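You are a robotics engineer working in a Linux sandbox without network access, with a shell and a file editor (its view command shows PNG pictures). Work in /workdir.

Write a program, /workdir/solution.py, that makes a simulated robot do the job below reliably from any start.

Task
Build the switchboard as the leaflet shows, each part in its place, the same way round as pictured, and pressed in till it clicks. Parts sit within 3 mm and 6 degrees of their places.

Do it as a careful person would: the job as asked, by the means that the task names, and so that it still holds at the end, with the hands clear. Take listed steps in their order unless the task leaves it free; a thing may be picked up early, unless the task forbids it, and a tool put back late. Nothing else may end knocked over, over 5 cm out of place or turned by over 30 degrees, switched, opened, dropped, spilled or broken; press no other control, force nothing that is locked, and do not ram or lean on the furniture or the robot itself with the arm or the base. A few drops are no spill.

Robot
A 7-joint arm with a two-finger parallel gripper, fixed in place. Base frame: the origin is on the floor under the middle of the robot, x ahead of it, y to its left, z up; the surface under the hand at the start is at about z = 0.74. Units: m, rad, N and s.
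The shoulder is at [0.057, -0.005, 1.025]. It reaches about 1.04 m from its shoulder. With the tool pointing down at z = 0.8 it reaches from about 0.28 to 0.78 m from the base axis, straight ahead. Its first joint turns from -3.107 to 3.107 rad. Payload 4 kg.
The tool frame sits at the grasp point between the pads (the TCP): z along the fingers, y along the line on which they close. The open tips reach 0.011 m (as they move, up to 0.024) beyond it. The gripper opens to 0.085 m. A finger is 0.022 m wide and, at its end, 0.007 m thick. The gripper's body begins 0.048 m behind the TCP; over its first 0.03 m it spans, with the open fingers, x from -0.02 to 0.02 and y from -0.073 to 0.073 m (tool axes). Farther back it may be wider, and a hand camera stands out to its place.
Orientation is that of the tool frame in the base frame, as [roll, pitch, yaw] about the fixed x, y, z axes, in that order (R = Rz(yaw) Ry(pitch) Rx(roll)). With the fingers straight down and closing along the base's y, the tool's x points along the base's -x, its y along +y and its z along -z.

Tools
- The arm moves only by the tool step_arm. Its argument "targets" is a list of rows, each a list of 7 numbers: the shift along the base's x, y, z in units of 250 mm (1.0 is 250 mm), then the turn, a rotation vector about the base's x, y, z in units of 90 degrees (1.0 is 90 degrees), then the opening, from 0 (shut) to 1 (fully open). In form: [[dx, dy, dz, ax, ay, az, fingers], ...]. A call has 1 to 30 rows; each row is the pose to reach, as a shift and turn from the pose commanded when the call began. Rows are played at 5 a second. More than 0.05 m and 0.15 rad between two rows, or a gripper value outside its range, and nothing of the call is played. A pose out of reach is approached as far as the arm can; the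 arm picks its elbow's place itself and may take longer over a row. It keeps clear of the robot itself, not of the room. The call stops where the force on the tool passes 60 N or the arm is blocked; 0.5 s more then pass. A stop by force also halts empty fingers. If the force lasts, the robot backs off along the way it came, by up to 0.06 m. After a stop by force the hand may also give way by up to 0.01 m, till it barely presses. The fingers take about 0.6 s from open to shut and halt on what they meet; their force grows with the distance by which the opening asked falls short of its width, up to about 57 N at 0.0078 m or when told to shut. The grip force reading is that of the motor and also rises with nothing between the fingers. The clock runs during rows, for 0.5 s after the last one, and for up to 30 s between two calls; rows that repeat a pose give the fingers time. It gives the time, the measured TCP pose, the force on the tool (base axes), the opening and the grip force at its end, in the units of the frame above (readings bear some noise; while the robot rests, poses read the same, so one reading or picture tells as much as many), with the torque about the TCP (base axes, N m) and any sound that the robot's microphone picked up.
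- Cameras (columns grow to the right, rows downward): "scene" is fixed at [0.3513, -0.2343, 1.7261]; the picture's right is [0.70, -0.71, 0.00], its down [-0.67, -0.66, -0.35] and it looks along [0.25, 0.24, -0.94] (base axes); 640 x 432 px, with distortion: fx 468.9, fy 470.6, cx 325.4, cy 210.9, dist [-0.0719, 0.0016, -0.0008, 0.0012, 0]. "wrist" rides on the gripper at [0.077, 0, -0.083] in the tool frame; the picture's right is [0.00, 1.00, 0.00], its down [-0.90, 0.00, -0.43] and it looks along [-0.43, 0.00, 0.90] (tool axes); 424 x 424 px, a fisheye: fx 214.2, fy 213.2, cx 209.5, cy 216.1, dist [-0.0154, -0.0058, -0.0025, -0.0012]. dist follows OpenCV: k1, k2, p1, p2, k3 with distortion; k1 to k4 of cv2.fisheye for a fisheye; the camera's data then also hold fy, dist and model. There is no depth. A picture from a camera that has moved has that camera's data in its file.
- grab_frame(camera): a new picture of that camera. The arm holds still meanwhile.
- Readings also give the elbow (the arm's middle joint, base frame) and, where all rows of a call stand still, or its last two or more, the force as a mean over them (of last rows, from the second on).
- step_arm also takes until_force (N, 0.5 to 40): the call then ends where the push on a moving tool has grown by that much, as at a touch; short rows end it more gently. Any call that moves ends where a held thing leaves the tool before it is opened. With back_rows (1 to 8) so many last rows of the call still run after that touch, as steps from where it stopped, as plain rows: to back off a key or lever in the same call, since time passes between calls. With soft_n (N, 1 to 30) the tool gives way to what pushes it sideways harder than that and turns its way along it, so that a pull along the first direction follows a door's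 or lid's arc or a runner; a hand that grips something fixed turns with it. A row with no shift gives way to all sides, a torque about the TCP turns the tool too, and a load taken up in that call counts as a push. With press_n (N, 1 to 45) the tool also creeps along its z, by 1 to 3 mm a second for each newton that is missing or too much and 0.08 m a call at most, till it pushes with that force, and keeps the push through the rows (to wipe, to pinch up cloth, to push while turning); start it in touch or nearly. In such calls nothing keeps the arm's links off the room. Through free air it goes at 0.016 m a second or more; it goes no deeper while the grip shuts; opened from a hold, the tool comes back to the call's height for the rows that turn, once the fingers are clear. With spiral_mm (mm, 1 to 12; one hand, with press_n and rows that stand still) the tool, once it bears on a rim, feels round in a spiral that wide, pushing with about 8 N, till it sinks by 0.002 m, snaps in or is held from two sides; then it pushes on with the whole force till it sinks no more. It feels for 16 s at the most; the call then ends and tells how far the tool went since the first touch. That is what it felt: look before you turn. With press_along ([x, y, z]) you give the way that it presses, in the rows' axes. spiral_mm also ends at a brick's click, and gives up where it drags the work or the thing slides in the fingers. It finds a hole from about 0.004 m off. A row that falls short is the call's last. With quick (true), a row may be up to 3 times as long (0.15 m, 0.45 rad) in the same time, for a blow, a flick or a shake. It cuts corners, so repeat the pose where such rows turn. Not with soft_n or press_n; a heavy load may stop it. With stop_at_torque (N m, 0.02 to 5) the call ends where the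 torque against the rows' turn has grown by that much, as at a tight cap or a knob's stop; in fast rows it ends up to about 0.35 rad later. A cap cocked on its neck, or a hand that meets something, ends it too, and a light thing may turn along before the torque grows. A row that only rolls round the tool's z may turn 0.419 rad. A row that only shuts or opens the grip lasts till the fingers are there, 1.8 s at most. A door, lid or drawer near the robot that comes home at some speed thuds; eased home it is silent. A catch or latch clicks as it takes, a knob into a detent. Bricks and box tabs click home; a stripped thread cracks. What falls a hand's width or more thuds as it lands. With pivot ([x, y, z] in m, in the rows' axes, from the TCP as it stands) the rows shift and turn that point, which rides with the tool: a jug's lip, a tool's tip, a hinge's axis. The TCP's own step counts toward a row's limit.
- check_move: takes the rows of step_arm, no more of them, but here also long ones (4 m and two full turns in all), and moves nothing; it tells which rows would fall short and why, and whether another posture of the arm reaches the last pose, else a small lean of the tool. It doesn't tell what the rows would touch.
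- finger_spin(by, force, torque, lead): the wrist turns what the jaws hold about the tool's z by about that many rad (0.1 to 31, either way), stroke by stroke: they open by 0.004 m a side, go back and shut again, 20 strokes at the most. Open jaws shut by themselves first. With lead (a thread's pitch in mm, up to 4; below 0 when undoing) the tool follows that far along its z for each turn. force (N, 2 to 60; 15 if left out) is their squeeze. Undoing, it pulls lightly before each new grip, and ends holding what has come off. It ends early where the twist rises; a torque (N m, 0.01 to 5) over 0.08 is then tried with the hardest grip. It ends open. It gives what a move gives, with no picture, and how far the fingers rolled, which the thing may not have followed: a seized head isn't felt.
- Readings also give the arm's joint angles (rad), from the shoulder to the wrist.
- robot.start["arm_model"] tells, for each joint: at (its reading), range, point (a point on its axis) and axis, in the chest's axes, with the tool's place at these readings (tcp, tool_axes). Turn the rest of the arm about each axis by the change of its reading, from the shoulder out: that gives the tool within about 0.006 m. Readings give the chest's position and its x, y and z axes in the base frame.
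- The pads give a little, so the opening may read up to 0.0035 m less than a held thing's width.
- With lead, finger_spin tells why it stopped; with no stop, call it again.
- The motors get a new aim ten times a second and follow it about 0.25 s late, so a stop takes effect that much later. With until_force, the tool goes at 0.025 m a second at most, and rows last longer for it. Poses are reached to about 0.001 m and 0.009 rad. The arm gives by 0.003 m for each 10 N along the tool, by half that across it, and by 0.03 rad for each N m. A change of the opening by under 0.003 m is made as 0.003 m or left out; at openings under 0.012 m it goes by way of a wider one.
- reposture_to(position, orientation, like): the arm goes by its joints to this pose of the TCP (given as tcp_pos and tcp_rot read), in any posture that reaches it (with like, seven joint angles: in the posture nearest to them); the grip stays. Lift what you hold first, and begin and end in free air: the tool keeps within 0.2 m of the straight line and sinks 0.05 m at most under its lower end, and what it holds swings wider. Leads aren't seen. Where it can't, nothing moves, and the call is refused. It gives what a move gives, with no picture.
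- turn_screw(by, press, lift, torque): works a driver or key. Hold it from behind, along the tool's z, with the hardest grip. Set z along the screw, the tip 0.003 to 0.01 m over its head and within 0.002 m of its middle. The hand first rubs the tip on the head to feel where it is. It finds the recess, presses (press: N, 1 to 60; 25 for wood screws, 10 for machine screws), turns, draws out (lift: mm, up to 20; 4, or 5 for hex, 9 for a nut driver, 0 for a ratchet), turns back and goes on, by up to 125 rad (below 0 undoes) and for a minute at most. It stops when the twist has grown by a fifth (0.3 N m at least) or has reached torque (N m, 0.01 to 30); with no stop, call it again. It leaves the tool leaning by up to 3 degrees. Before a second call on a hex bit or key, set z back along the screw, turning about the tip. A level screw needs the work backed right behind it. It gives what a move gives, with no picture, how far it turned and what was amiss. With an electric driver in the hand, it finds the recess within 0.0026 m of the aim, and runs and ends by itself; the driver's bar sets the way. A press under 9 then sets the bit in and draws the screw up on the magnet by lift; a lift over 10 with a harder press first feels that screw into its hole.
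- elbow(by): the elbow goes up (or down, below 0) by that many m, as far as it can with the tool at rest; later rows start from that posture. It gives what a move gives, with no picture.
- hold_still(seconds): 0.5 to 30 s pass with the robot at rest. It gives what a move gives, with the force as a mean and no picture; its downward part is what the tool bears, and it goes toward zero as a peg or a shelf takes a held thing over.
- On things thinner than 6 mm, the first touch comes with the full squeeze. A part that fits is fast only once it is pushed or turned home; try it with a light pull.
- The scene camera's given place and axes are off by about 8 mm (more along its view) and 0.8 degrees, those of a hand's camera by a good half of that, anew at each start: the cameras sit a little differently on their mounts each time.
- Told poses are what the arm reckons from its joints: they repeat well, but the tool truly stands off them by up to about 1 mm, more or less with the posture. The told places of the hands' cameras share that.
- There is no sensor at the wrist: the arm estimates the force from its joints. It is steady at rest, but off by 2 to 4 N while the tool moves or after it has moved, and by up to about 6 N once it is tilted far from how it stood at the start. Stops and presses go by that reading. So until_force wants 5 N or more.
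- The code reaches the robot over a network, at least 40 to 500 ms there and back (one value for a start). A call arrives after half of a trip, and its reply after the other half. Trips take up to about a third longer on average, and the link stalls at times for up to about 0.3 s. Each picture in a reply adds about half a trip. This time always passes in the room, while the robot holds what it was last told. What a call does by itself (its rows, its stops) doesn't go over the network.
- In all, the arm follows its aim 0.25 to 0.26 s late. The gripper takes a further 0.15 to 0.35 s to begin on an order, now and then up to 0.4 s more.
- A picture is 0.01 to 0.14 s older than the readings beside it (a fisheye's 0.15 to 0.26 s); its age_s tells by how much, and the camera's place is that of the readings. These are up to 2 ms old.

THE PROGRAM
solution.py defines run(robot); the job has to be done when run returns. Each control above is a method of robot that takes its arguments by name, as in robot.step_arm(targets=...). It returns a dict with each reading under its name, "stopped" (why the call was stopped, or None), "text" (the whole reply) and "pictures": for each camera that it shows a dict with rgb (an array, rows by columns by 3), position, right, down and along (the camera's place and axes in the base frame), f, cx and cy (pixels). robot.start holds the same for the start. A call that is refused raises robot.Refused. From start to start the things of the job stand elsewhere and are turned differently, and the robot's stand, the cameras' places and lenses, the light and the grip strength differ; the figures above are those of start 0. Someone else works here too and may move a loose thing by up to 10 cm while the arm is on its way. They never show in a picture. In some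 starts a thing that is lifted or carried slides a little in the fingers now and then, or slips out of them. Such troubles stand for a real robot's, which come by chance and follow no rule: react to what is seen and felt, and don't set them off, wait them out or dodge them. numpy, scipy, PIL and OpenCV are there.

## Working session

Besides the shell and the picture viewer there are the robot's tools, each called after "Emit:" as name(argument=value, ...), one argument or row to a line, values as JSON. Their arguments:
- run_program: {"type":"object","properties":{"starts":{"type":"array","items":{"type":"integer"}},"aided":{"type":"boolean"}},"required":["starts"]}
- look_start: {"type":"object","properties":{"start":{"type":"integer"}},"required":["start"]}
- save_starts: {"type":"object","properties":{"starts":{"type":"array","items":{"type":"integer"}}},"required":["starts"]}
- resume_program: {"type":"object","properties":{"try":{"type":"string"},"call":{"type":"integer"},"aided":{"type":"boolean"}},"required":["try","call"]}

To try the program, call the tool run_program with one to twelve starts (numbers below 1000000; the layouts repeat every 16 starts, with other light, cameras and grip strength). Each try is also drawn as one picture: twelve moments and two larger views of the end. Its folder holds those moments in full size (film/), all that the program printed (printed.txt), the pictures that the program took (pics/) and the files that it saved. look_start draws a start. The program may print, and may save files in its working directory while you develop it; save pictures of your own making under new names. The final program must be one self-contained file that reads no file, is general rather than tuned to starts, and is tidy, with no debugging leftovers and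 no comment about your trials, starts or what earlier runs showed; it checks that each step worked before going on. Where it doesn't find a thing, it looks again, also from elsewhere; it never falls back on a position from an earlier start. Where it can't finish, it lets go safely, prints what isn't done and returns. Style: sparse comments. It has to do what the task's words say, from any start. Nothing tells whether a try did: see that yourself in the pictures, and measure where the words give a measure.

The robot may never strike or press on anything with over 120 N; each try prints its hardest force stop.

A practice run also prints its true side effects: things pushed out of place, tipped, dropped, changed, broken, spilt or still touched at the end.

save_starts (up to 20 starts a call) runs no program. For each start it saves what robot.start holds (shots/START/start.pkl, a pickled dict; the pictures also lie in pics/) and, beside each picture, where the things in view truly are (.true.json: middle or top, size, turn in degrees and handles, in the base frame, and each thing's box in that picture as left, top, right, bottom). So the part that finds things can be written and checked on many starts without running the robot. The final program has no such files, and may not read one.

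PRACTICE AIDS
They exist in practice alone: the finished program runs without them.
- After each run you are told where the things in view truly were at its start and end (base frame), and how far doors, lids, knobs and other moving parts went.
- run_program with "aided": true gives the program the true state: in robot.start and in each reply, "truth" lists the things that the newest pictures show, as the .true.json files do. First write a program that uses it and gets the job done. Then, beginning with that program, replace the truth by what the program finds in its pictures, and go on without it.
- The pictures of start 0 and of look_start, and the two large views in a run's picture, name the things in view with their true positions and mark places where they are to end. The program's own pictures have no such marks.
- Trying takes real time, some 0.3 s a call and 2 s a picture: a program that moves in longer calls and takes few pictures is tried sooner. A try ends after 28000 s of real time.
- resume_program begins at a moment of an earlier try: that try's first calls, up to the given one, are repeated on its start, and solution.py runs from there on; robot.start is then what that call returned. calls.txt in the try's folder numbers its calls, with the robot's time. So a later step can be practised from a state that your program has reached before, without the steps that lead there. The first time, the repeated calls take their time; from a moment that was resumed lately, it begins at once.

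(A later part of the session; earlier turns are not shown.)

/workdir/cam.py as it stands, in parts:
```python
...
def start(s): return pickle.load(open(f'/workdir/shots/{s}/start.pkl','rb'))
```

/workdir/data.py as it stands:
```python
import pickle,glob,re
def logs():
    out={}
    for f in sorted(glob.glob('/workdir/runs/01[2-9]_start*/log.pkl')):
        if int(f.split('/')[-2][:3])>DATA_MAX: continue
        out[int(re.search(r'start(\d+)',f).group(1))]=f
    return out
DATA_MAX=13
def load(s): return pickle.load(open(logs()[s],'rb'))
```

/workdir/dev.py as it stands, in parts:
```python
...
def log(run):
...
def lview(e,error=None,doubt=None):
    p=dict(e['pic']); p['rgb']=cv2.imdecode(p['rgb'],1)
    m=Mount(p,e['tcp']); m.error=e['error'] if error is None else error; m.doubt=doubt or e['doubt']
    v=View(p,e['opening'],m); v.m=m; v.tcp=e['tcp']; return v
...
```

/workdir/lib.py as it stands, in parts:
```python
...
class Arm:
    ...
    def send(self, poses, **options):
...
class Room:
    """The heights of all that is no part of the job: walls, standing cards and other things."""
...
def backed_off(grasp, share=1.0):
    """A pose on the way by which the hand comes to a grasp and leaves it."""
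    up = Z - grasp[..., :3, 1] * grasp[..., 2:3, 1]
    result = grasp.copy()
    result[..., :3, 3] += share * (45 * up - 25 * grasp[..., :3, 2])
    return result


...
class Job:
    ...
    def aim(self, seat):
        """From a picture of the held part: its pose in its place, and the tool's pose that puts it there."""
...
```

```bash
cd /workdir; cat src/h_grips.py; cat debug_tail.py; cat dev.py; cat tr.sh; cat t_end.py
```

```text
# ---------------------------------------------------------------- choosing grips

class Grip:
    """A pose of the tool in a part's frame: the pads close across a point and reach a depth beyond it."""

    def __init__(self, point, across, approach, depth, width, spare, cost, fits=False, skew=False):
        self.tool = pose(np.add(point, (depth - tip(width)) * approach), np.c_[np.cross(across, approach), across, approach])
        self.width, self.opening = width, width + spare
        self.cost, self.fits, self.skew = cost, fits, skew


@cache
def grips(kind):
    """Grips on opposite faces of a part; those with which it can be put in its place fit."""
    if kind in PLATES:
        width, depth, columns = (33.0, 3.0, [1]) if kind == 'frame' else (25.8, 0.5, [1, -1])
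        return [Grip((WIDE_COLUMN * column, 0, 4), side * Y, -Z, depth, width, 13, 0, True) for column in columns for side in (1, -1)]
    if kind == 'knob':
        pinches = [((0, 0, 8), turn(Z, angle) @ Y, -Z, 24.0, 0) for angle in range(0, 180, 30)]
        pinches += [((0, 0, 11), Y, -Z, 24.0, 1), ((0, 0, 4), Y, -Z, 24.0, 1), ((0, 0, 7.5), Z, X, 15.0, 2)]
        depths = 4, 1.5
    else:
        pinches = [((0, 0, 26), Y, -Z, 44.3, 0), ((0, 0, 26), X, -Z, 44.3 if kind in WIDE else 21.7, 1)]
        pinches += [((0, 0, 17), Z, X, 34.0, 2)] * (kind != 'dimmer')
        depths = 8, 5, 2.5, 0
    return [Grip(point, side * across, turn(across, angle) @ approach, depth, width, spare,
                 cost + 0.25 * max(5 - depth, 0) + (spare < 10) * 2, cost == 0 and angle == 0 and depth in (4, 5))
            for point, across, approach, width, cost in pinches for side in (1, -1)
            for angle in range(0, 360, 10) for depth in depths for spare in (14, 7)]


def skew_grips(thing):
    """Grips from any side, which only serve to carry a part as it lies."""
    model, result = thing.model, []
    for yaw, tilt, roll in product(range(0, 360, 10), range(-55, 56, 10), (0, -12, 12)):
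        side, across, approach = (thing.frame[:3, :3].T @ tool_axes(yaw, tilt) @ turn(X, roll)).T
        skew = np.degrees(np.arccos(min(np.abs(across).max(), 1))) * (thing.kind != 'knob') + abs(roll)
        reach = model.vertices @ across
        point = model.middle + ((reach.max() + reach.min()) / 2 - model.middle @ across) * across
        for depth, shift in product((4, 0, -4), (0, -6, 6)):
            cost = 3 + (skew / 12) ** 2 + (4 - depth) / 3 + abs(shift) / 4
            result.append(Grip(point + shift * side, across, approach, depth, 2 * round(np.ptp(reach) / 2), 9, cost, skew=True))
    return result


def touches(thing):
    """Poses of the shut fingers with their lowest point on top of a part."""
    top = spot(inverse(thing.frame), np.r_[thing.middle[:2], thing.top])
    result = []
    for yaw, tilt, roll in product(range(0, 360, 15), range(-50, 51, 10), range(-40, 41, 10)):
        axes = tool_axes(yaw, tilt) @ turn(X, roll)
        side, across, approach = (thing.frame[:3, :3].T @ axes).T
        lift = np.sign(axes[2].round(2))
        result.append(Grip(top + 11 * lift[0] * side + 7 * lift[1] * across, across, approach, 0, 0, 0, 0))
    return result


def backed_off(grasp, share=1.0):
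    """A pose on the way by which the hand comes to a grasp and leaves it."""
    up = Z - grasp[..., :3, 1] * grasp[..., 2:3, 1]
    result = grasp.copy()
    result[..., :3, 3] += share * (45 * up - 25 * grasp[..., :3, 2])
    return result


class Planner:
    """Chains grips and resting poses on a free spot of the table till a part can be put in its place."""

    def __init__(self, pilot):
        self.pilot = pilot
        self.failed = []

    def costs(self, options, frame, obstacles, choice=True):
        """The cost of each grip on a part at this pose; infinite where the hand doesn't get there."""
        grasps = frame @ np.array([grip.tool for grip in options])
        lean = np.degrees(np.arccos(np.clip(-grasps[:, 2, 2], -1, 1)))
        costs = np.array([grip.cost for grip in options]) + (lean / 30) ** 2 + np.maximum(-grasps[:, 2, 0], 0)
        sizes = np.array([(grip.width, grip.opening) for grip in options])
        usable = (lean < 57) & ((np.abs(grasps[:, 2, 1]) < 0.5) | (sizes[:, 0] == 0)) & (self.pilot.stretch(grasps) < 750) & choice
        for share, column in (0, 1), (0, 0), (0.15, 1), (0.35, 1), (0.65, 1), (1, 1):
            for size in set(sizes[usable, column]):
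                group = np.nonzero(usable & (sizes[:, column] == size))[0]
                usable[group] = obstacles.room_for_hand(backed_off(grasps[group], share), size)
        if usable.any():
            ends = np.vstack([grasps[usable], backed_off(grasps[usable])])
            costs[usable] += self.pilot.effort(ends, obstacles).reshape(2, -1).max(0)
        for grasp in self.failed:
            costs += 6 * ((np.linalg.norm(grasps[:, :3, 3] - grasp[:3, 3], axis=1) < 15)
                          & (np.einsum('nab,ab->n', grasps[:, :3, :3], grasp[:3, :3]) > 2.9))
        return np.where(usable, costs, np.inf)

    def free_spot(self, obstacles):
        """A clear spot of the table before the box."""
        reach = np.hypot(GROUND[..., 0], GROUND[..., 1])
        merit = (np.minimum(obstacles.elbow_room(3), 65) + 0.5 * np.minimum(obstacles.elbow_room(60), 150)
                 - 0.08 * np.linalg.norm(GROUND - spot(self.pilot.box, [0, -150, 0]), axis=2)
                 - np.maximum(400 - reach, 0) - np.maximum(reach - 620, 0))
        return GROUND[np.unravel_index(merit.argmax(), merit.shape)].astype(float)

    def resting_poses(self, kind, ways, obstacles):
        place = self.free_spot(obstacles)
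        return [resting(kind, turn(Z, yaw) @ axes, place) for axes in ways for yaw in range(0, 360, 45)]

    def plan(self, thing, seat, obstacles):
        """The next grip, the pose to bring the part to, and whether that is its place; or None."""
        kind, options = thing.kind, grips(thing.kind)
        here = self.costs(options, thing.frame, obstacles)
        count = SYMMETRY.get(kind, 1)
        seats = [seat @ pose(axes=turn(Z, 360 * i / count)) for i in range(count)]
        bare = Obstacles(obstacles.room, [])
        fitting = np.array([grip.fits for grip in options])
        last = np.array([self.costs(options, frame, bare, fitting) for frame in seats])
        # The camera sees most of the board from its sides, and keeps clear of things on the left from the right.
        last += [[1 - (frame @ grip.tool)[1, 0] ** 2 + 0.3 * (frame @ grip.tool)[1, 0] if grip.fits else 0 for grip in options]
                 for frame in seats]
        if np.isfinite(here + last).any():
            goal, best = np.unravel_index((here + last).argmin(), last.shape)
            return options[best], seats[goal], True
        if kind in PLATES:
            return None
        if np.isinf(here).all():
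            return self.fetch(thing, obstacles)
        rests = self.resting_poses(kind, attitudes(kind)[:3], obstacles)
        roomy = np.array([grip.opening - grip.width > 10 or np.isfinite(cost) for grip, cost in zip(options, here)])
        there = np.array([self.costs(options, frame, obstacles, roomy) for frame in rests])
        onward = last.min(0)
        for _ in range(3):
            through = there + (there + onward).min(1)[:, None] + 10
            onward = np.minimum(onward, through.min(0))
        goal, best = np.unravel_index((here + through).argmin(), through.shape)
        return (options[best], rests[goal], False) if np.isfinite(here[best] + through[goal, best]) else self.fetch(thing, obstacles)

    def fetch(self, thing, obstacles):
        """A plan that brings a part to a free spot as it lies."""
        if np.linalg.norm((self.free_spot(obstacles) - thing.middle)[:2]) < 20:
            return None
        options = grips(thing.kind) + skew_grips(thing)
        here = self.costs(options, thing.frame, obstacles)
        rests = self.resting_poses(thing.kind, [thing.frame[:3, :3]], obstacles)
        total = here + [self.costs(options, frame, obstacles, here < here.min() + 2) for frame in rests]
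        goal, best = np.unravel_index(total.argmin(), total.shape)
        plan = (options[best], rests[goal], False) if np.isfinite(total.min()) else None
        return plan if plan and here[best] < 12 else self.drag(thing, obstacles) or plan

    def drag(self, thing, obstacles):
        """A plan that slides a part into the open under a fingertip."""
        options = touches(thing)
        here = self.costs(options, thing.frame, obstacles)
        shifts = np.array([turn(Z, angle) @ X * length for angle in range(0, 360, 15) for length in (40, 70, 100)])
        ends = thing.middle + shifts
        merits = (np.minimum(obstacles.elbow_room(60), 110) + np.minimum(obstacles.elbow_room(3), 50))[map_cells(ends)]
        merits -= 0.6 * np.maximum(np.hypot(ends[:, 0], ends[:, 1]) - 720, 0)
        core = apply(thing.frame, 0.85 * thing.model.points + 0.15 * thing.model.middle)
        for shift in shifts[np.argsort(-merits)[:36]]:
            if np.isfinite(here.min()) and not obstacles.heights[map_cells(np.linspace(core, core + shift, 10))].any():
                total = here
                for share in 0.3, 0.6, 1:
                    total = total + self.costs(options, shifted(thing.frame, share * shift), obstacles, np.isfinite(total))
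                if np.isfinite(total.min()):
                    return options[total.argmin()], shifted(thing.frame, shift), False
        return None


import pickle, time, traceback
MAXS=9
def _instrument():
    import functools
    G=globals(); out=open('trace.txt','w'); pk=open('log.pkl','wb'); depth=[0]; S={}
    def say(*a): print(f"{S.get('t',0):6.1f}",' '*depth[0]+' '.join(str(x) for x in a),file=out,flush=True)
    def fmt(x):
        if isinstance(x,Thing): return f'<{x.kind} {x.middle.round(1).tolist()} up{x.frame[2,:3].round(2).tolist()} yaw {heading(x.frame[:,0]):.0f} m {getattr(x,"match",0):.2f}>'
        if isinstance(x,Grip): return f'<grip {"xyz"[np.abs(x.tool[:3,1]).argmax()]} w{x.width} o{x.opening} c{x.cost:.1f}{" skew"*x.skew}>'
        if isinstance(x,np.ndarray) and x.shape==(4,4):
            y,l=yaw_and_lean(x) if x[2,2]<-0.3 else (heading(x[:,0]),x[2,:3]*10)
            return f'[{x[0,3]:.1f},{x[1,3]:.1f},{x[2,3]:.1f} y{y:.0f} l{l[0]:.0f},{l[1]:.0f}]'
        if isinstance(x,tuple): return ' '.join(fmt(y) for y in x)
        if isinstance(x,(bool,int,float,str,np.bool_)) or x is None: return str(x)
        return ''
    def wrap_(owner,name,after=None,entry=True):
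        f=getattr(owner,name) if owner else G[name]
        @functools.wraps(f)
        def g(*a,**k):
            args=fmt(a)
            if entry: say(name,args)
            depth[0]+=1; t0=time.process_time()
            try: r=f(*a,**k)
            except Trouble as e:
                depth[0]-=1; say(name,'!!',type(e).__name__,e); raise
            depth[0]-=1
            if after: say(name,'' if entry else args,'->',fmt(r),after(*a),f'({time.process_time()-t0:.1f}s)')
            return r
        if owner: setattr(owner,name,g)
        else: G[name]=g
    st=lambda arm,*a:f'tcp {fmt(arm.tcp)} F {arm.force.round().tolist()} w {arm.width:.1f} clicks {arm.clicks} q {arm.joints.round(1).tolist()} {arm.stopped[:60]}'
    for n in 'feel','push','fingers','reposture': wrap_(Arm,n,st,False)
    wrap_(Pilot,'travel',lambda p,*a:st(p.arm),False)
    for n in 'pick','lay','drag','insert','press','fasten','search','put_down': wrap_(Job,n)
    wrap_(Job,'choose',lambda *a:'',False); wrap_(Job,'aim',lambda j,*a:'hand '+fmt(j.held)+' tcp '+fmt(j.arm.tcp),False)
    wrap_(Job,'take_stock',lambda j,*a:'\n'+'\n'.join('          '+fmt(t)+truth(t) for t in j.others()),False)
    def truth(t):
        T=[u for u in S.get('all',{}).values() if t.kind.split()[0] in u['name'] and (t.kind=='knob')==('knob' in u['name'])]
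        if not T: return ''
        u=min(T,key=lambda u:np.linalg.norm(np.array(u['centre'])*1e3-t.middle))
        return f" TRUE d {(np.array(u['centre'])*1e3-t.middle).round(1).tolist()} yaw {u['yaw']} tilt {u['tilt']}"
    def keep(tag):
        def after(t,v,*a):
            pickle.dump(dict(tag=tag,kind=t.kind,frame=t.frame,n=S['n'],before=S['before'],others=[(o.kind,o.frame) for o in S['job'].others(t)]),pk); pk.flush()
            return fmt(t)+f' pic {S["n"]}'+truth(t)+f' lead {t.lead:.2f}'
        return after
    for n in 'refit','refit_held':
        def pre(f):
            def g(t,*a): S['before']=t.frame; return f(t,*a)
            return g
        G[n]=pre(G[n]); wrap_(None,n,keep(n),False)
    read=Arm.read
    def rd(self,reply):
        S['t']=reply.get('time_s',0)
        for row in reply.get('text','').splitlines():
            if row.startswith('heard'): say('##',row)
        if reply.get('stopped') and 'as much as was asked' not in reply['stopped']: say('## stopped',reply['stopped'][:200])
        read(self,reply)
    Arm.read=rd
    look=Job.look
    def lk(self):
        S['job']=self; v=look(self); S['n']=S.get('n',-1)+1; r=S['reply']; p=dict(r['pictures']['wrist']); p['rgb']=cv2.imencode('.jpg',p['rgb'],[1,97])[1]
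        pickle.dump(dict(tag='pic',n=S['n'],t=S['t'],pic=p,tcp=self.arm.tcp,opening=self.arm.width,joints=self.arm.joints,truth=r.get('truth'),error=self.mount.error,doubt=self.mount.doubt),pk); pk.flush()
        return v
    Job.look=lk
    tour=Job.tour
    def tr(self,*a): S['keep']=70; return tour(self,*a)
    Job.tour=tr
    ch=Job.choose
    def c2(self,*a): S['keep']=0; return ch(self,*a)
    Job.choose=c2
    se=Job.search
    def s2(self):
        S['ns']=S.get('ns',0)+1
        if S['ns']>MAXS: raise SystemExit('too many searches')
        return se(self)
    Job.search=s2
    run0=G['run']
    def run1(robot):
        t0=time.time(); gf=robot.grab_frame
        def grab(**k):
            reply=S['reply']=gf(**k)
            if reply.get('truth'):
                S['all']={k:u for k,u in S.get('all',{}).items() if S['t']-k[0]<S.get('keep',0)}
                S['all'].update({(S['t'],i):u for i,u in enumerate(reply['truth'])})
            return reply
        robot.grab_frame=grab
        try: run0(robot)
        except SystemExit as e: print(e)
        except Exception: print(traceback.format_exc()[-700:])
        print(f'robot {S["t"]:.0f}s real {time.time()-t0:.0f}s cpu {time.process_time():.0f}s pics {S.get("n")} rss {__import__("resource").getrusage(0).ru_maxrss//1000}')
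    G['run']=run1
_instrument()
from lib import *
import data,pickle,time
np.set_printoptions(precision=2,suppress=True,linewidth=200)
KIND={'module frame':'frame','cover plate':'cover','light switch module':'switch','bell push module':'bell push','pilot lamp module':'lamp','fuse module':'fuse','fan dimmer module':'dimmer','socket module':'socket','dimmer knob':'knob'}
def draw(view,things,f=3,half=None,size=None):
    im=cv2.resize(np.clip((view.rgb[...,::-1]/255.)**0.75*290,0,255).astype(np.uint8),None,fx=f,fy=f,interpolation=cv2.INTER_CUBIC)
    for t in things:
        P=view.back@t.frame
        pts,found,across,w=view.match(t.model,P,1.5)
        u=(view.pixels(apply(P,pts))+0.5)*f-0.5
        for (x,y),k in zip(u.round().astype(int),w): cv2.circle(im,(int(x),int(y)),1,(0,255,0) if k>0.3 else (0,0,255),-1)
    if half:
        m=((view.pixels(spot(view.back,things[0].middle))+0.5)*f).astype(int).clip(0,424*f-1); im=cv2.copyMakeBorder(im,half,half,half,half,0)[m[1]:m[1]+2*half,m[0]:m[0]+2*half]
    if size: im=cv2.resize(im,(size,size),interpolation=cv2.INTER_AREA)
    return im
def sheet(T,n,name='v/a.png'):
    T=list(T)
    while len(T)%n: T.append(T[0]*0)
    cv2.imwrite(name,np.vstack([np.hstack(T[i:i+n]) for i in range(0,len(T),n)]))
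def truths(L):
    out={}
    for l in L:
        for t in l['truth'] or []:
            if t['name'] in KIND: out[(t['name'],)+tuple(np.round(np.array(t['centre'][:2])/0.015).astype(int))]=t
    res=[]
    for t in out.values():
        if all(np.linalg.norm(np.subtract(t['centre'],o['centre']))>0.005 for o in res): res.append(t)
    return res
def views(s,tags,cal=None):
    L=data.load(s); m=Mount(L[1]['pic'],L[1]['tcp'])
    if cal is not None: m.error=cal; m.doubt=4
    return L,m,[View(l['pic'],l['opening'],m) for l in L if l['tag'] in tags]
def log(run):
    P,R={},[]
    with open(f'/workdir/runs/{run}/log.pkl','rb') as f:
        while True:
            try: e=pickle.load(f)
            except Exception: break
            if e['tag']=='pic': P[e['n']]=e
            else: R.append(e)
    return P,R
def lview(e,error=None,doubt=None):
    p=dict(e['pic']); p['rgb']=cv2.imdecode(p['rgb'],1)
    m=Mount(p,e['tcp']); m.error=e['error'] if error is None else error; m.doubt=doubt or e['doubt']
    v=View(p,e['opening'],m); v.m=m; v.tcp=e['tcp']; return v
def row(T): return np.r_[T[:3,3],turn_of(T[:3,:3])]
def state(run,n,P=None,R=None,survey=None):
    """room and things as known just before picture n"""
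    if P is None: P,R=log(run)
    err=P[max(P)]['error']; V=[lview(P[i],err,4) for i in range(16)]
    room=Room(V)
    r=[r for r in R if r['n']<=n][-1]
    things=[Thing(k,f) for k,f in r['others']]+[Thing(r['kind'],r['frame'])]
    if survey: V=[lview(P[i]) for i in survey]
    return room,things,V
def jobat(run,s,n,P=None,R=None,survey=range(16)):
    import cam
    if P is None: P,R=log(run)
    room,things,V=state(run,n,P,R); 
    first=[r for r in R][0]; 
    if survey!=range(16): V=[lview(P[i]) for i in survey]; r=[r for r in R if r['n']>max(survey)]; first=r[0] if r else R[-1]
    room.measure(V,[Thing(k,f) for k,f in first['others']]+[Thing(first['kind'],first['before'])])
    class Rb: pass
    rob=Rb(); rob.start=cam.start(s); job=Job(rob); job.room=room; job.pilot.box=things[0].frame
    job.board=things[:1]; job.loose=things[1:]
    job.arm.tcp=job.arm.aim=P[n]['tcp']; job.arm.joints=P[n]['joints']
    return job
#!/bin/bash
# usage: tr.sh run t0 t1 [grep -v pattern]
awk -v a=$2 -v b=$3 '{ if ($1 ~ /^[0-9.]+$/) t=$1+0; if (t>=a && t<=b) print }' runs/$1/trace.txt | grep -vE "${4:-travel|fingers|^  +<(box|cover|knob|lamp|fuse|socket|dimmer|bell|frame)}" | sed -E -e 's/ q \[[^]]*\]//' -e 's/-> None//' -e 's/\([0-9.]+s\)//' -e 's/stopped in row 1: the force on the tool changed by as much a/TOUCH/' -e 's/-0\.0\b/0/g' -e 's/\.0([], ])/\1/g' -e 's/up\[-?0, -?0, 1\] //g' -e 's/(refit(_held)?) <[^>]*>/\1/' -e 's/ l-?0,-?0\]/]/g' -e 's/  +/ /g' | cut -c1-230
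from dev import *
import sys,glob,re
for run in sys.argv[1:]:
    run=run.split('/')[-1]
    try: P,R=log(run)
    except Exception: continue
    last={}
    for n,e in P.items():
        for u in e['truth'] or []:
            c=np.array(u['centre'])*1e3
            if 520<c[0]<630 and 775<c[2]<795 and any(k in u['name'] for k in('dimmer m','lamp','fuse','cover','socket')): last[u['name']]=(u['yaw'],round(u['foot_top_z'][0]*1e3))
    tr=open(f'runs/{run}/trace.txt').read()
    print(run,{k.split()[-2]:v for k,v in last.items()},re.findall(r'heard: (\w+, .*|pop)',tr))
```

```bash
cd /workdir; grep -n "!!\|##" runs/026_start46/trace.txt | grep -v "heard: snap\|heard: click" | cut -c1-220; cat runs/026_start46/printed.txt | tail -40
```

```text
107: 227.3  ## stopped stopped in row 3: the arm was blocked; the commanded pose is now the measured one
108: 227.3 pick !! Trouble stopped in row 3: the arm was blocked; the commanded pose is now the measured one
111: 227.3   travel !! NoWay no way there
112: 227.3  lay !! NoWay no way there
159: 332.1   ## stopped stopped in row 6: the held thing left the tool; the commanded pose is now the measured one
160: 332.1  travel !! Trouble the part left the fingers
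161: 332.1 lay !! Trouble the part left the fingers
218: 450.3   ## stopped stopped in row 5: the held thing left the tool; the commanded pose is now the measured one
219: 450.3  travel !! Trouble the part left the fingers
220: 450.3 lay !! Trouble the part left the fingers
326: 661.4   ## stopped stopped in row 5: the force on the tool passed its limit at 60 N (the readings are from after the stop); the commanded pose is now the measured one
430: 881.0  ## stopped stopped in row 4: the held thing left the tool; the commanded pose is now the measured one
431: 881.0 pick !! Trouble the part left the fingers
700:1461.4   ## stopped stopped in row 9: the held thing left the tool; the commanded pose is now the measured one
701:1461.4  travel !! Trouble the part left the fingers
702:1461.4 insert !! Trouble the part left the fingers
frame: clicked in
switch: clicked in
trying again: stopped in row 3: the arm was blocked; the commanded pose is now the measured one
could not put it down there: no way there
trying again: the part left the fingers
trying again: the part left the fingers
switch: clicked in
switch: clicked in
switch: clicked in
dimmer: clicked in
trying again: the part left the fingers
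bell push: clicked in
fuse: clicked in
lamp: clicked in
socket: clicked in
switch: clicked in
cover: clicked in
trying again: the part left the fingers
knob: clicked in
robot 1569s real 1579s cpu 128s pics 172 rss 267
```

```bash
cd /workdir; sed -n 75,160p runs/026_start46/trace.txt | cut -c1-250
```

```text
 163.3  travel  [440.9,231.8,845.3 y-45 l-0,40]    -> None tcp [441.2,232.0,845.5 y-45 l-0,40] F [0.0, 2.0, -2.0] w 44.4 clicks 0 q [-0.2, 0.9, -0.6, 1.5, -0.1, 1.1, 2.1]  (0.1s)
 166.8  feel  [429.4,242.9,780.1 y-45 l-0,40] -> False tcp [429.6,242.6,781.6 y-45 l0,40] F [2.0, 2.0, 0.0] w 44.4 clicks 0 q [-0.2, 1.0, -0.6, 1.6, -0.1, 1.0, 2.1]  (0.0s)
 168.3  fingers  58.3 -> None tcp [429.8,242.7,780.4 y-45 l-0,40] F [1.0, 3.0, -2.0] w 58.0 clicks 0 q [-0.2, 1.1, -0.6, 1.6, -0.1, 1.0, 2.1]  (0.0s)
 169.8 choose  switch [610.7,306.0,764.3 y-90 l0,0] -> <switch [420.0, 252.0, 757.5] up[0.0, 0.0, 1.0] yaw -45 m 0.72> <grip y w44.3 o58.3 c0.0> [610.7,306.0,764.3 y-90 l0,0] True  (0.2s)
 169.8 pick  <switch [420.0, 252.0, 757.5] up[0.0, 0.0, 1.0] yaw -45 m 0.72> <grip y w44.3 o58.3 c0.0>
 177.6  travel  [420.0,252.0,853.0 y135 l0,0]  -> None tcp [420.1,252.3,853.3 y135 l-0,0] F [0.0, -0.0, 0.0] w 58.0 clicks 0 q [1.2, 0.7, 0.9, 1.8, -0.6, 0.9, -0.8]  (0.1s)
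 177.6  refit <switch [420.0, 252.0, 757.5] up[0.0, 0.0, 1.0] yaw -45 m 0.72>   -> True <switch [419.0, 251.9, 757.5] up[0.0, 0.0, 1.0] yaw -45 m 0.73> pic 23 TRUE d [-0.0, 1.1, 0.5] yaw -45.0 tilt 0 lead 0.15 (0.1s)
 181.8  feel  [419.0,251.9,783.0 y135 l0,0] -> False tcp [419.0,251.4,782.6 y135 l-0,0] F [0.0, -1.0, 1.0] w 58.0 clicks 0 q [1.1, 0.8, 0.8, 1.9, -0.8, 0.8, -0.7]  (0.0s)
 181.8  refit <switch [419.0, 251.9, 757.5] up[0.0, 0.0, 1.0] yaw -45 m 0.73>   -> True <switch [418.5, 252.3, 757.5] up[0.0, 0.0, 1.0] yaw -45 m 0.61> pic 24 TRUE d [0.5, 0.7, 0.5] yaw -45.0 tilt 0 lead 0.15 (0.1s)
 184.3  fingers  0 -> None tcp [418.8,252.0,782.9 y135 l0,-0] F [0.0, 0.0, -1.0] w 44.4 clicks 0 q [1.1, 0.8, 0.8, 1.9, -0.8, 0.8, -0.7]  (0.0s)
 185.8 insert  [610.7,306.0,764.3 y-90 l0,0] <grip y w44.3 o58.3 c0.0>
 188.8  travel  [610.7,306.3,854.2 y90 l0,-0]    -> None tcp [610.9,305.9,853.9 y90 l0,-0] F [1.0, -0.0, -0.0] w 44.4 clicks 0 q [0.9, 1.1, 1.0, 1.0, -0.8, 1.4, -1.6]  (0.0s)
 188.8   refit_held <switch [610.8, 305.6, 828.5] up[0.0, -0.0, 1.0] yaw -90 m 0.61>  [610.9,305.9,853.9 y90 l0,-0] -> True <switch [610.5, 305.8, 827.2] up[0.0, -0.0, 1.0] yaw -90 m 0.65> pic 25 TRUE d [-0.5, 1.2, -0.2] yaw -90.0 tilt 0 lead 0.15 (0
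 188.8  aim  [610.7,306.0,764.3 y-90 l0,0] -> [610.7,306.0,764.3 y-90 l0,0] [611.1,306.1,808.6 y90 l-0,-0] hand <switch [610.5, 305.8, 827.2] up[0.0, -0.0, 1.0] yaw -90 m 0.65> tcp [610.9,305.9,853.9 y90 l0,-0] (0.2s)
 192.7  feel  [611.1,306.1,808.6 y90 l-0,-0] -> True tcp [611.2,305.6,820.2 y90 l0,-0] F [-1.0, 1.0, -4.0] w 44.4 clicks 0 q [0.9, 1.1, 1.0, 1.1, -0.9, 1.3, -1.6] stopped in row 1: the force on the tool changed by as much a (0.0s)
 194.8  push  18 -> None tcp [611.0,304.9,813.6 y90 l-1,-1] F [-2.0, -1.0, 16.0] w 44.4 clicks 0 q [0.9, 1.1, 1.0, 1.1, -0.9, 1.3, -1.6]  (0.0s)
 197.8  fingers  50.8 -> None tcp [610.7,304.9,813.5 y90 l-1,-1] F [-1.0, 0.0, 1.0] w 51.2 clicks 0 q [0.9, 1.1, 1.0, 1.1, -0.9, 1.3, -1.6]  (0.0s)
 199.1 press  <switch [610.7, 306.0, 781.8] up[0.0, 0.0, 1.0] yaw -90 m 0.00>
 200.8  fingers  0 -> None tcp [608.4,304.1,840.3 y90 l0,-1] F [-0.0, -1.0, -2.0] w 0.0 clicks 0 q [0.9, 1.1, 1.0, 1.1, -0.8, 1.4, -1.6]  (0.0s)
 202.6  travel  [610.7,306.0,852.2 y90 l0,0]  -> None tcp [610.3,306.1,852.2 y90 l-0,-0] F [0.0, -1.0, 0.0] w 0.0 clicks 0 q [0.9, 1.1, 1.0, 1.0, -0.8, 1.4, -1.6]  (0.0s)
 205.1  feel  [610.7,306.0,821.2 y90 l0,0] -> False tcp [611.6,305.8,826.6 y90 l-0,-0] F [-1.0, -2.0, 8.0] w 0.0 clicks 0 q [0.9, 1.1, 0.9, 1.1, -0.8, 1.3, -1.6]  (0.0s)
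 207.4   ## heard: snap
 207.4  push  17  -> None tcp [611.0,306.3,821.0 y90 l-0,1] F [-0.0, 1.0, 10.0] w 0.0 clicks 1 q [0.9, 1.1, 0.9, 1.1, -0.8, 1.3, -1.6]  (0.0s)
 209.8 fasten 
 209.8 choose  switch [610.6,283.5,764.3 y-90 l0,0] -> <switch [752.2, 46.6, 750.6] up[1.0, 0.0, 0.07] yaw 54 m 0.83> <grip y w44.3 o58.3 c0.6> [420.0,252.0,740.0 y90 l0,0] False  (1.4s)
 209.8 pick  <switch [752.2, 46.6, 750.6] up[1.0, 0.0, 0.07] yaw 54 m 0.83> <grip y w44.3 o58.3 c0.6>
 212.9  fingers  58.3 -> None tcp [609.2,305.5,863.3 y90 l0,1] F [0.0, 0.0, 2.0] w 58.4 clicks 0 q [0.9, 1.1, 1.0, 1.0, -0.8, 1.4, -1.7]  (0.0s)
 219.6  travel  [728.7,13.8,827.4 y-126 l0,46]  -> None tcp [728.7,14.5,827.2 y-125 l-0,46] F [-2.0, 2.0, 0.0] w 58.4 clicks 0 q [-0.7, 1.1, -0.8, 1.4, -0.2, 0.6, 1.4]  (0.1s)
 219.6  refit <switch [752.2, 46.6, 750.6] up[1.0, 0.0, 0.07] yaw 54 m 0.83>   -> True <switch [752.8, 46.7, 750.6] up[1.0, 0.0, 0.07] yaw 54 m 0.86> pic 26 TRUE d [0.2, 1.3, 0.4] yaw 54.0 tilt 85 lead 0.11 (0.0s)
 223.6  feel  [739.6,28.5,764.9 y-126 l0,46] -> False tcp [739.2,28.0,765.1 y-126 l0,46] F [-2.0, 0.0, 1.0] w 58.4 clicks 0 q [-0.6, 1.2, -0.8, 1.4, -0.1, 0.4, 1.5]  (0.0s)
 223.6  refit <switch [752.8, 46.7, 750.6] up[1.0, 0.0, 0.07] yaw 54 m 0.86>   -> True <switch [752.7, 46.5, 750.6] up[1.0, 0.0, 0.07] yaw 54 m 0.82> pic 27 TRUE d [0.3, 1.5, 0.4] yaw 54.0 tilt 85 lead 0.11 (0.0s)
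 226.1  fingers  0 -> None tcp [739.5,28.5,764.7 y-126 l0,46] F [-2.0, -0.0, 1.0] w 44.4 clicks 0 q [-0.6, 1.2, -0.8, 1.4, -0.1, 0.4, 1.5]  (0.0s)
 227.3  ## stopped stopped in row 3: the arm was blocked; the commanded pose is now the measured one
 227.3 pick !! Trouble stopped in row 3: the arm was blocked; the commanded pose is now the measured one
 227.3 put_down 
 227.3  lay  [430.2,266.1,749.4 y52 l10,0] 56.4
 227.3   travel !! NoWay no way there
 227.3  lay !! NoWay no way there
 227.3  lay  [417.2,269.2,749.4 y97 l10,0] 56.4
 237.1    reposture  [470.0,106.1,1010.0 y-95 l0,0]  -> None tcp [470.2,106.3,1009.9 y-95 l-0,-0] F [-0.0, 1.0, -1.0] w 44.4 clicks 0 q [0.2, 0.3, -0.0, 1.6, 0.0, 1.2, 1.2]  (0.0s)
 240.8   travel  [426.2,212.2,827.4 y-81 l0,45]    -> None tcp [426.3,212.3,827.0 y-81 l0,46] F [-1.0, 2.0, -1.0] w 44.4 clicks 0 q [-0.2, 0.8, -0.2, 2.0, -1.0, 0.8, 2.6]  (0.4s)
 244.2   feel  [423.5,229.8,763.9 y-81 l0,45] -> False tcp [423.6,229.6,766.3 y-81 l0,46] F [-1.0, 0.0, 3.0] w 44.4 clicks 0 q [-0.2, 0.9, -0.3, 2.0, -1.1, 0.7, 2.7]  (0.0s)
 246.1   fingers  56.4 -> None tcp [423.7,229.5,766.3 y-81 l0,46] F [-0.0, 2.0, -3.0] w 56.0 clicks 0 q [-0.2, 0.9, -0.3, 2.0, -1.1, 0.7, 2.7]  (0.0s)
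 247.6 search 
 252.2  travel  [641.7,-177.9,934.5 y-163 l0,10]  -> None tcp [641.5,-177.8,934.1 y-163 l-0,10] F [-1.0, -0.0, 0.0] w 56.0 clicks 0 q [-0.1, 0.7, 0.5, 1.2, -0.5, 1.1, 0.9]  (0.0s)
 253.9  fingers  85.0 -> None tcp [641.5,-177.7,934.2 y-163 l-0,10] F [-1.0, -0.0, 0.0] w 85.2 clicks 0 q [-0.1, 0.7, 0.5, 1.2, -0.5, 1.1, 0.9]  (0.0s)
 256.6  travel  [646.6,-42.0,934.5 y-151 l-0,10]  -> None tcp [646.6,-41.4,934.2 y-151 l0,10] F [-1.0, -0.0, 0.0] w 85.2 clicks 0 q [0.1, 0.7, 0.4, 1.3, -0.4, 1.1, 0.9]  (0.0s)
 259.4  travel  [653.8,95.1,934.5 y-139 l0,10]  -> None tcp [653.8,95.1,934.3 y-139 l-0,10] F [-2.0, -0.0, 1.0] w 85.2 clicks 0 q [0.3, 0.7, 0.4, 1.3, -0.4, 1.1, 0.8]  (0.0s)
 262.1  travel  [662.4,234.5,934.5 y-128 l-0,10]  -> None tcp [662.5,234.5,934.6 y-128 l-0,10] F [-2.0, 1.0, 1.0] w 85.2 clicks 0 q [0.5, 0.8, 0.3, 1.1, -0.4, 1.2, 0.8]  (0.0s)
 264.8  travel  [615.5,376.4,934.5 y-118 l0,10]  -> None tcp [616.0,376.4,935.1 y-118 l-0,10] F [-2.0, 1.0, 0.0] w 85.2 clicks 0 q [0.7, 0.9, 0.3, 0.9, -0.3, 1.2, 0.7]  (0.0s)
 267.5  travel  [490.9,376.4,934.5 y-118 l0,10]  -> None tcp [490.9,376.4,934.5 y-118 l-0,10] F [-1.0, -1.0, -0.0] w 85.2 clicks 0 q [0.9, 0.6, 0.3, 1.4, -0.3, 1.0, 0.6]  (0.0s)
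 270.4  travel  [479.5,187.7,934.5 y-132 l0,10]  -> None tcp [479.6,188.0,935.2 y-131 l0,10] F [-1.0, 0.0, -0.0] w 85.2 clicks 0 q [0.6, 0.4, 0.4, 1.8, -0.3, 0.8, 0.7]  (0.0s)
 273.3  travel  [468.8,3.5,934.5 y-147 l-0,10]  -> None tcp [468.3,3.2,934.6 y-147 l0,10] F [-2.0, 1.0, 0.0] w 85.2 clicks 0 q [0.3, 0.3, 0.5, 2.0, -0.4, 0.8, 1.0]  (0.0s)
 276.2  travel  [461.7,-177.9,934.5 y-163 l0,10]  -> None tcp [461.5,-178.0,934.2 y-163 l-0,10] F [-1.0, 1.0, 0.0] w 85.2 clicks 0 q [-0.0, 0.4, 0.6, 1.9, -0.5, 0.9, 1.2]  (0.0s)
 281.4  travel  [574.6,166.4,935.9 y90 l0,-20]  -> None tcp [574.9,166.3,935.9 y90 l-0,-20] F [-1.0, 0.0, -1.0] w 85.2 clicks 0 q [0.6, 0.8, 1.0, 1.5, -1.0, 1.4, -1.1]  (0.0s)
 285.1  travel  [582.1,240.9,936.4 y130 l-0,25]  -> None tcp [582.4,241.1,936.8 y130 l-0,25] F [-1.0, -2.0, 1.0] w 85.2 clicks 0 q [1.2, 0.9, 1.1, 1.3, -0.4, 1.2, -1.1]  (0.0s)
 288.7  travel  [595.5,249.9,935.9 y180 l-0,20]  -> None tcp [596.2,249.8,936.2 y-180 l0,20] F [-2.0, -0.0, 1.0] w 85.2 clicks 0 q [1.0, 0.6, 0.8, 1.5, -0.4, 0.8, -0.2]  (0.0s)
 292.4  travel  [619.9,304.0,934.5 y-130 l-0,-10]  -> None tcp [620.2,303.7,934.0 y-130 l-0,-10] F [0.0, 0.0, -0.0] w 85.2 clicks 0 q [0.6, 1.1, 0.4, 0.4, -0.3, 1.8, 0.5]  (0.0s)
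 296.2  travel  [570.9,270.5,935.9 y-80 l-0,20]  -> None tcp [570.6,270.7,936.6 y-80 l0,20] F [-1.0, 1.0, -1.0] w 85.2 clicks 0 q [0.4, 0.7, 0.1, 1.3, -0.5, 1.2, 1.7]  (0.0s)
 299.7  travel  [520.8,313.8,935.9 y-50 l0,-20]  -> None tcp [520.6,313.7,935.3 y-50 l0,-20] F [-1.0, -0.0, -0.0] w 85.2 clicks 0 q [0.9, 0.7, 0.3, 1.3, 0.2, 1.2, 1.5]  (0.0s)
 299.7  take_stock   -> None 
          <box [574.6, 249.9, 761.8] up[0.0, 0.0, 1.0] yaw -90 m 0.00>
          <frame [574.6, 249.9, 780.3] up[0.0, 0.0, 1.0] yaw -90 m 0.00> TRUE d [0.4, 0.1, 0.7] yaw -90.0 tilt 0
          <switch [610.7, 306.0, 781.8] up[0.0, 0.0, 1.0] yaw -90 m 0.00> TRUE d [0.3, -0.0, 1.2] yaw -90.0 tilt 0
          <cover [496.0, -178.8, 753.9] up[-0.0, 0.0, 1.0] yaw -109 m 0.81> TRUE d [1.0, 0.8, 0.1] yaw 71.0 tilt 0
          <socket [742.4, 182.3, 756.1] up[0.0, 0.0, 1.0] yaw -86 m 0.88> TRUE d [0.6, 0.7, -0.1] yaw -86.0 tilt 0
          <dimmer [700.8, -133.4, 761.0] up[0.0, 0.0, 1.0] yaw -57 m 0.87> TRUE d [1.2, 1.4, 0.0] yaw -57.0 tilt 0
          <switch [736.5, 269.1, 750.6] up[1.0, 0.0, 0.07] yaw 111 m 0.86> TRUE d [0.5, 0.9, 0.4] yaw 111.0 tilt 85
          <switch [774.6, 439.7, 750.6] up[1.0, 0.0, 0.07] yaw -45 m 0.85> TRUE d [0.4, 1.3, 0.4] yaw -45.0 tilt 85
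          <fuse [739.3, 107.7, 750.6] up[1.0, 0.0, 0.07] yaw 124 m 0.83> TRUE d [0.7, 1.3, 0.4] yaw 124.0 tilt 85
          <bell push [696.0, -28.5, 750.6] up[1.0, 0.0, 0.07] yaw -168 m 0.82> TRUE d [-0.0, 1.5, 0.4] yaw -168.0 tilt 85
          <lamp [704.2, 333.0, 750.6] up[-1.0, 0.0, 0.07] yaw -13 m 0.82> TRUE d [-0.2, 1.0, 0.4] yaw 168.0 tilt 85
          <switch [845.8, -216.1, 750.6] up[1.0, 0.0, 0.07] yaw 120 m 0.80> TRUE d [1.2, 1.1, 0.4] yaw 121.0 tilt 85
          <knob [734.2, -210.2, 747.5] up[0.0, 0.0, 1.0] yaw 162 m 0.77> TRUE d [0.8, 1.2, -0.5] yaw -9.0 tilt 0
          <switch [420.2, 252.6, 750.6] up[1.0, 0.0, 0.07] yaw 99 m 0.75> TRUE d [-0.2, 0.4, 0.4] yaw 99.0 tilt 85 (10.5s)
 299.7 choose  switch [610.6,283.5,764.3 y-90 l0,0] -> <switch [420.2, 252.6, 750.6] up[1.0, 0.0, 0.07] yaw 99 m 0.75> <grip y w44.3 o58.3 c0.0> [432.3,239.7,749.3 y-45 l10,0] False  (1.3s)
 299.7 pick  <switch [420.2, 252.6, 750.6] up[1.0, 0.0, 0.07] yaw 99 m 0.75> <grip y w44.3 o58.3 c0.0>
 313.2  fingers  58.3 -> None tcp [520.6,313.7,935.3 y-50 l0,-20] F [-1.0, -0.0, -0.0] w 58.0 clicks 0 q [0.9, 0.7, 0.3, 1.3, 0.2, 1.2, 1.5]  (0.0s)
 322.1  travel  [421.1,247.1,835.2 y99 l-0,4]  -> None tcp [420.8,246.4,834.7 y99 l0,4] F [-1.0, -0.0, 0.0] w 58.0 clicks 0 q [1.3, 0.8, 1.1, 1.8, -0.8, 1.0, -1.3]  (0.1s)
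 322.1  refit <switch [420.2, 252.6, 750.6] up[1.0, 0.0, 0.07] yaw 99 m 0.75>   -> True <switch [420.3, 252.4, 750.6] up[1.0, 0.0, 0.07] yaw 100 m 0.77> pic 43 TRUE d [-0.3, 0.6, 0.4] yaw 99.0 tilt 85 lead 0.15 (0.0s)
 326.3  feel  [421.6,245.0,765.2 y100 l0,4] -> False tcp [422.0,244.9,765.1 y100 l-0,4] F [-0.0, 1.0, 0.0] w 58.0 clicks 0 q [1.2, 0.9, 0.9, 1.9, -0.9, 0.9, -1.2]  (0.0s)
 326.3  refit <switch [420.3, 252.4, 750.6] up[1.0, 0.0, 0.07] yaw 100 m 0.77>   -> True <switch [419.9, 252.6, 750.6] up[1.0, 0.0, 0.07] yaw 98 m 0.79> pic 44 TRUE d [0.1, 0.4, 0.4] yaw 99.0 tilt 85 lead 0.15 (0.0s)
 328.7  fingers  0 -> None tcp [421.8,244.9,765.4 y99 l-0,4] F [-0.0, -0.0, -0.0] w 44.4 clicks 0 q [1.2, 0.9, 0.9, 1.9, -0.9, 0.9, -1.2]  (0.0s)
 330.2 lay  [432.3,239.7,749.3 y-45 l10,0] 58.3
 332.1   ## stopped stopped in row 6: the held thing left the tool; the commanded pose is now the measured one
 332.1  travel !! Trouble the part left the fingers
```

```bash
cd /workdir; ls runs/026_start46; awk '{print}' runs/026_start46/calls.txt | grep -nE " 22[3-9]\.| 23[0-7]\." | cut -c1-400; grep -l "arm was blocked" runs/02*/trace.txt; grep -c "arm was blocked" runs/02[0-6]*/trace.txt | grep -v ":0"
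```

```text
calls.txt
film
film.png
log.pkl
pics
printed.txt
solution.py
trace.txt
110:110 223.6 s step_arm
111:111 223.8 s grab_frame
112:112 226.1 s step_arm
113:113 227.3 s step_arm
114:114 234.1 s step_arm
115:115 237.1 s reposture_to
runs/026_start46/trace.txt
runs/026_start46/trace.txt:2
```

```bash
cd /workdir; cat exp_head.py | head -30; cat > /tmp/tail.py <<'EOF'

def run(robot):
    arm = Arm(robot); arm.opening = 0
    print(robot.start['text'][:600])
    for share in (0.1,0.2,0.3,0.4,0.5,0.6,0.7,0.8,0.9,1):
        if share==0.1: base=arm.aim.copy()
        arm.send([backed_off(base,share)]*2)
        print(share, arm.tcp[:3,3].round(1), arm.force.round(1), arm.joints.round(2), arm.stopped[:50])
EOF
cat lib.py /tmp/tail.py > solution.py
```

```text
import numpy as np
np.set_printoptions(suppress=True)
def run(robot):
    S={'r':robot.start}; t=robot.start['time_s']
    def go(d,n=1,rep=1,g=0,rot=(0,0,0),quiet=False,**k):
        rows=[[*(np.array(d)/250*(i+1)/n),*(np.array(rot)/90*(i+1)/n),g/85.5] for i in range(n)]; rows+=[rows[-1]]*rep
        try: r=S['r']=robot.step_arm(targets=rows,**k)
        except robot.Refused as e: print('REFUSED',e); return
        H=[x for x in r['text'].splitlines() if 'heard' in x]
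        if not quiet or H: print(k.get('press_n',''),np.round(np.array(r['tcp_pos'])*1e3,1).tolist(),'F',np.round(r['wrist_force']).astype(int).tolist(),'w',round(r['grip_width']*1e3,1),(r['stopped'] or '')[17:40],*H)
        return H
    p=lambda:np.array(S['r']['tcp_pos'])*1e3
    def to(x,g=0):
        for _ in range(2): go(np.array(x)-p(),2,1,g,quiet=True)
    def truth(names):
        for u in robot.grab_frame(camera='wrist').get('truth') or []:
            if any(n in u['name'] for n in names) and u['centre'][2]>0.775: print('   ',u['name'],u['centre'],u['yaw'],u['tilt'],u['foot_top_z'])
    D=dict(press_along=[0,0,-1])
    def press(x,fs,g=0):
        print('press',x); to(np.add(x,[0,0,25]),g); to(np.add(x,[0,0,3]),g)
        for f in fs: go([0,0,0],1,8,g,press_n=f,soft_n=1,**D)
        go([0,0,50],5,1,g,quiet=True)
```

Emit:
resume_program(
  try="026_start46",
  call=112,
)

```text
start 46: the program ran to its end; ended at 237 s after 10 calls; force stops 0; side effects: sb switch2 is still touched; picture: runs/027_start46/film.png
truly, at the start (base frame, m): module frame middle [0.464, 0.047, 0.75], turned -171.0 degrees; light switch module middle [0.775, 0.441, 0.751], turned -45.0 degrees; light switch module middle [0.737, 0.27, 0.751], turned 111.0 degrees; light switch module middle [0.753, 0.048, 0.751], turned 54.0 degrees; light switch module middle [0.847, -0.215, 0.751], turned 121.0 degrees; fan dimmer module middle [0.702, -0.132, 0.761], turned -57.0 degrees; pilot lamp module middle [0.704, 0.334, 0.751], turned 168.0 degrees; fuse module middle [0.74, 0.109, 0.751], turned 124.0 degrees; bell push module middle [0.696, -0.027, 0.751], turned -168.0 degrees; light switch module middle [0.677, 0.084, 0.751], turned -90.0 degrees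; socket module middle [0.743, 0.183, 0.756], turned -86.0 degrees; dimmer knob middle [0.735, -0.209, 0.747], turned -9.0 degrees; cover plate middle [0.497, -0.178, 0.754], turned 71.0 degrees; plate rest middle [0.572, 0.04, 0.745], turned -90.0 degrees; inlet elbow middle [0.517, 0.432, 0.77], turned -90.0 degrees; plate rest middle [0.548, -0.168, 0.745], turned -92.0 degrees
truly, at the end (base frame, m): module frame middle [0.575, 0.25, 0.781], turned -90.0 degrees; light switch module middle [0.775, 0.441, 0.751], turned -45.0 degrees; light switch module middle [0.737, 0.27, 0.751], turned 111.0 degrees; light switch module middle [0.742, 0.036, 0.812], turned 52.0 degrees; light switch module middle [0.847, -0.215, 0.751], turned 121.0 degrees; pilot lamp module middle [0.704, 0.334, 0.751], turned 168.0 degrees; fuse module middle [0.74, 0.109, 0.751], turned 124.0 degrees; bell push module middle [0.696, -0.027, 0.751], turned -168.0 degrees; light switch module middle [0.611, 0.306, 0.783], turned -90.0 degrees; socket module middle [0.743, 0.183, 0.756], turned -86.0 degrees; cover plate middle [0.497, -0.178, 0.754], turned 71.0 degrees; switchboard leaflet middle [0.888, 0.101, 0.873], turned -90.0 degrees; plate rest middle [0.572, 0.04, 0.745], turned -90.0 degrees; plate rest middle [0.548, -0.168, 0.745], turned -92.0 degrees; filter spout middle [0.623, 0.423, 0.828], turned -90.0 degrees; fitting stand middle [0.585, 0.423, 0.752], turned -90.0 degrees
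time_s: 226.1
tcp_pos: [0.7394, 0.0286, 0.7647]
tcp_rot: [3.136, -0.797, 0.944]
wrist_force: [-1.5, -0.4, 1.3]
mean force: [-2.22, -0.06, 1.47]
torque: [0.1, -0.05, -0.25]
grip_width: 0.0444
grasp_force: 45.3
joint angles: [-0.648, 1.241, -0.768, 1.365, -0.136, 0.449, 1.484]
elbow: [0.3718, -0.245, 1.1649]
joints allow a turn about the tool's z of: [5.236, -2.443]
the upper arm leant on something, up to 9 N
chest position: [-0.0001, 0.0002, 1.0248]
chest axes: [[1.0, 0.0, 0.0], [0.0, 1.0, -0.0002], [0.0, 0.0002, 1.0]]
0.1 [737.9  27.7 769.8] [-2.9  0.9 -0.4] [-0.65  1.23 -0.77  1.36 -0.14  0.46  1.48] 
0.2 [737.8  25.7 777.1] [-3.7  1.3 -0.1] [-0.65  1.22 -0.77  1.37 -0.14  0.47  1.47] 
0.3 [736.   25.3 783.2] [-3.1 -0.3  0.3] [-0.66  1.2  -0.77  1.38 -0.14  0.48  1.47] 
0.4 [734.4  24.9 788.6] [-2.   1.5  0.4] [-0.66  1.19 -0.77  1.38 -0.14  0.48  1.46] 
0.5 [734.6  22.2 796.3] [-2.3  0.8  1. ] [-0.67  1.18 -0.77  1.38 -0.14  0.49  1.46] 
0.6 [733.2  21.2 802.3] [-1.8  1.3 -0.6] [-0.67  1.17 -0.78  1.38 -0.14  0.5   1.45] 
0.7 [731.7  21.2 807. ] [-1.3  2.1 -0.6] [-0.68  1.16 -0.78  1.39 -0.14  0.51  1.45] 
0.8 [730.7  19.8 813.3] [-2.   1.5 -0.2] [-0.68  1.15 -0.78  1.39 -0.15  0.52  1.44] 
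0.9 [730.   17.9 819.6] [-3.5  0.  -0.4] [-0.68  1.13 -0.78  1.39 -0.15  0.52  1.44] 
1 [728.6  16.4 826.3] [-3.   1.7  0.7] [-0.69  1.12 -0.78  1.4  -0.15  0.53  1.43]
```

```bash
cd /workdir; grep -rl "leant" runs/*/printed.txt runs/*/calls.txt 2>/dev/null | head; ls runs/027_start46 runs/027_start46/film; cat > t_wall.py <<'EOF'
from dev import *
import sys
for run in sys.argv[1:]:
    P,R=log(run); err=P[max(P)]['error']; V=[lview(P[i],err,4) for i in range(16)]
    room=Room(V); print(run, room.right, room.left, room.front, room.back)
EOF
python t_wall.py 026_start46 026_start36 026_start37 026_start23 026_start19 026_start27 026_start42 026_start47
```

```text
runs/027_start46/printed.txt
runs/027_start46:
calls.txt
film
film.png
printed.txt
solution.py

runs/027_start46/film:
00_0s.png
01_20s.png
02_31s.png
03_54s.png
04_87s.png
05_105s.png
06_120s.png
07_143s.png
08_159s.png
09_189s.png
10_210s.png
11_237s.png
026_start46 -312.0 718.0 196.0 1000.0
026_start36 -460.0 718.0 196.0 1002.0
026_start37 -358.0 718.0 194.0 1000.0
026_start23 -458.0 718.0 194.0 1000.0
026_start19 -460.0 718.0 198.0 1006.0
026_start27 -356.0 718.0 196.0 1012.0
026_start42 -362.0 718.0 194.0 1010.0
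026_start47 -358.0 718.0 198.0 1016.0
```

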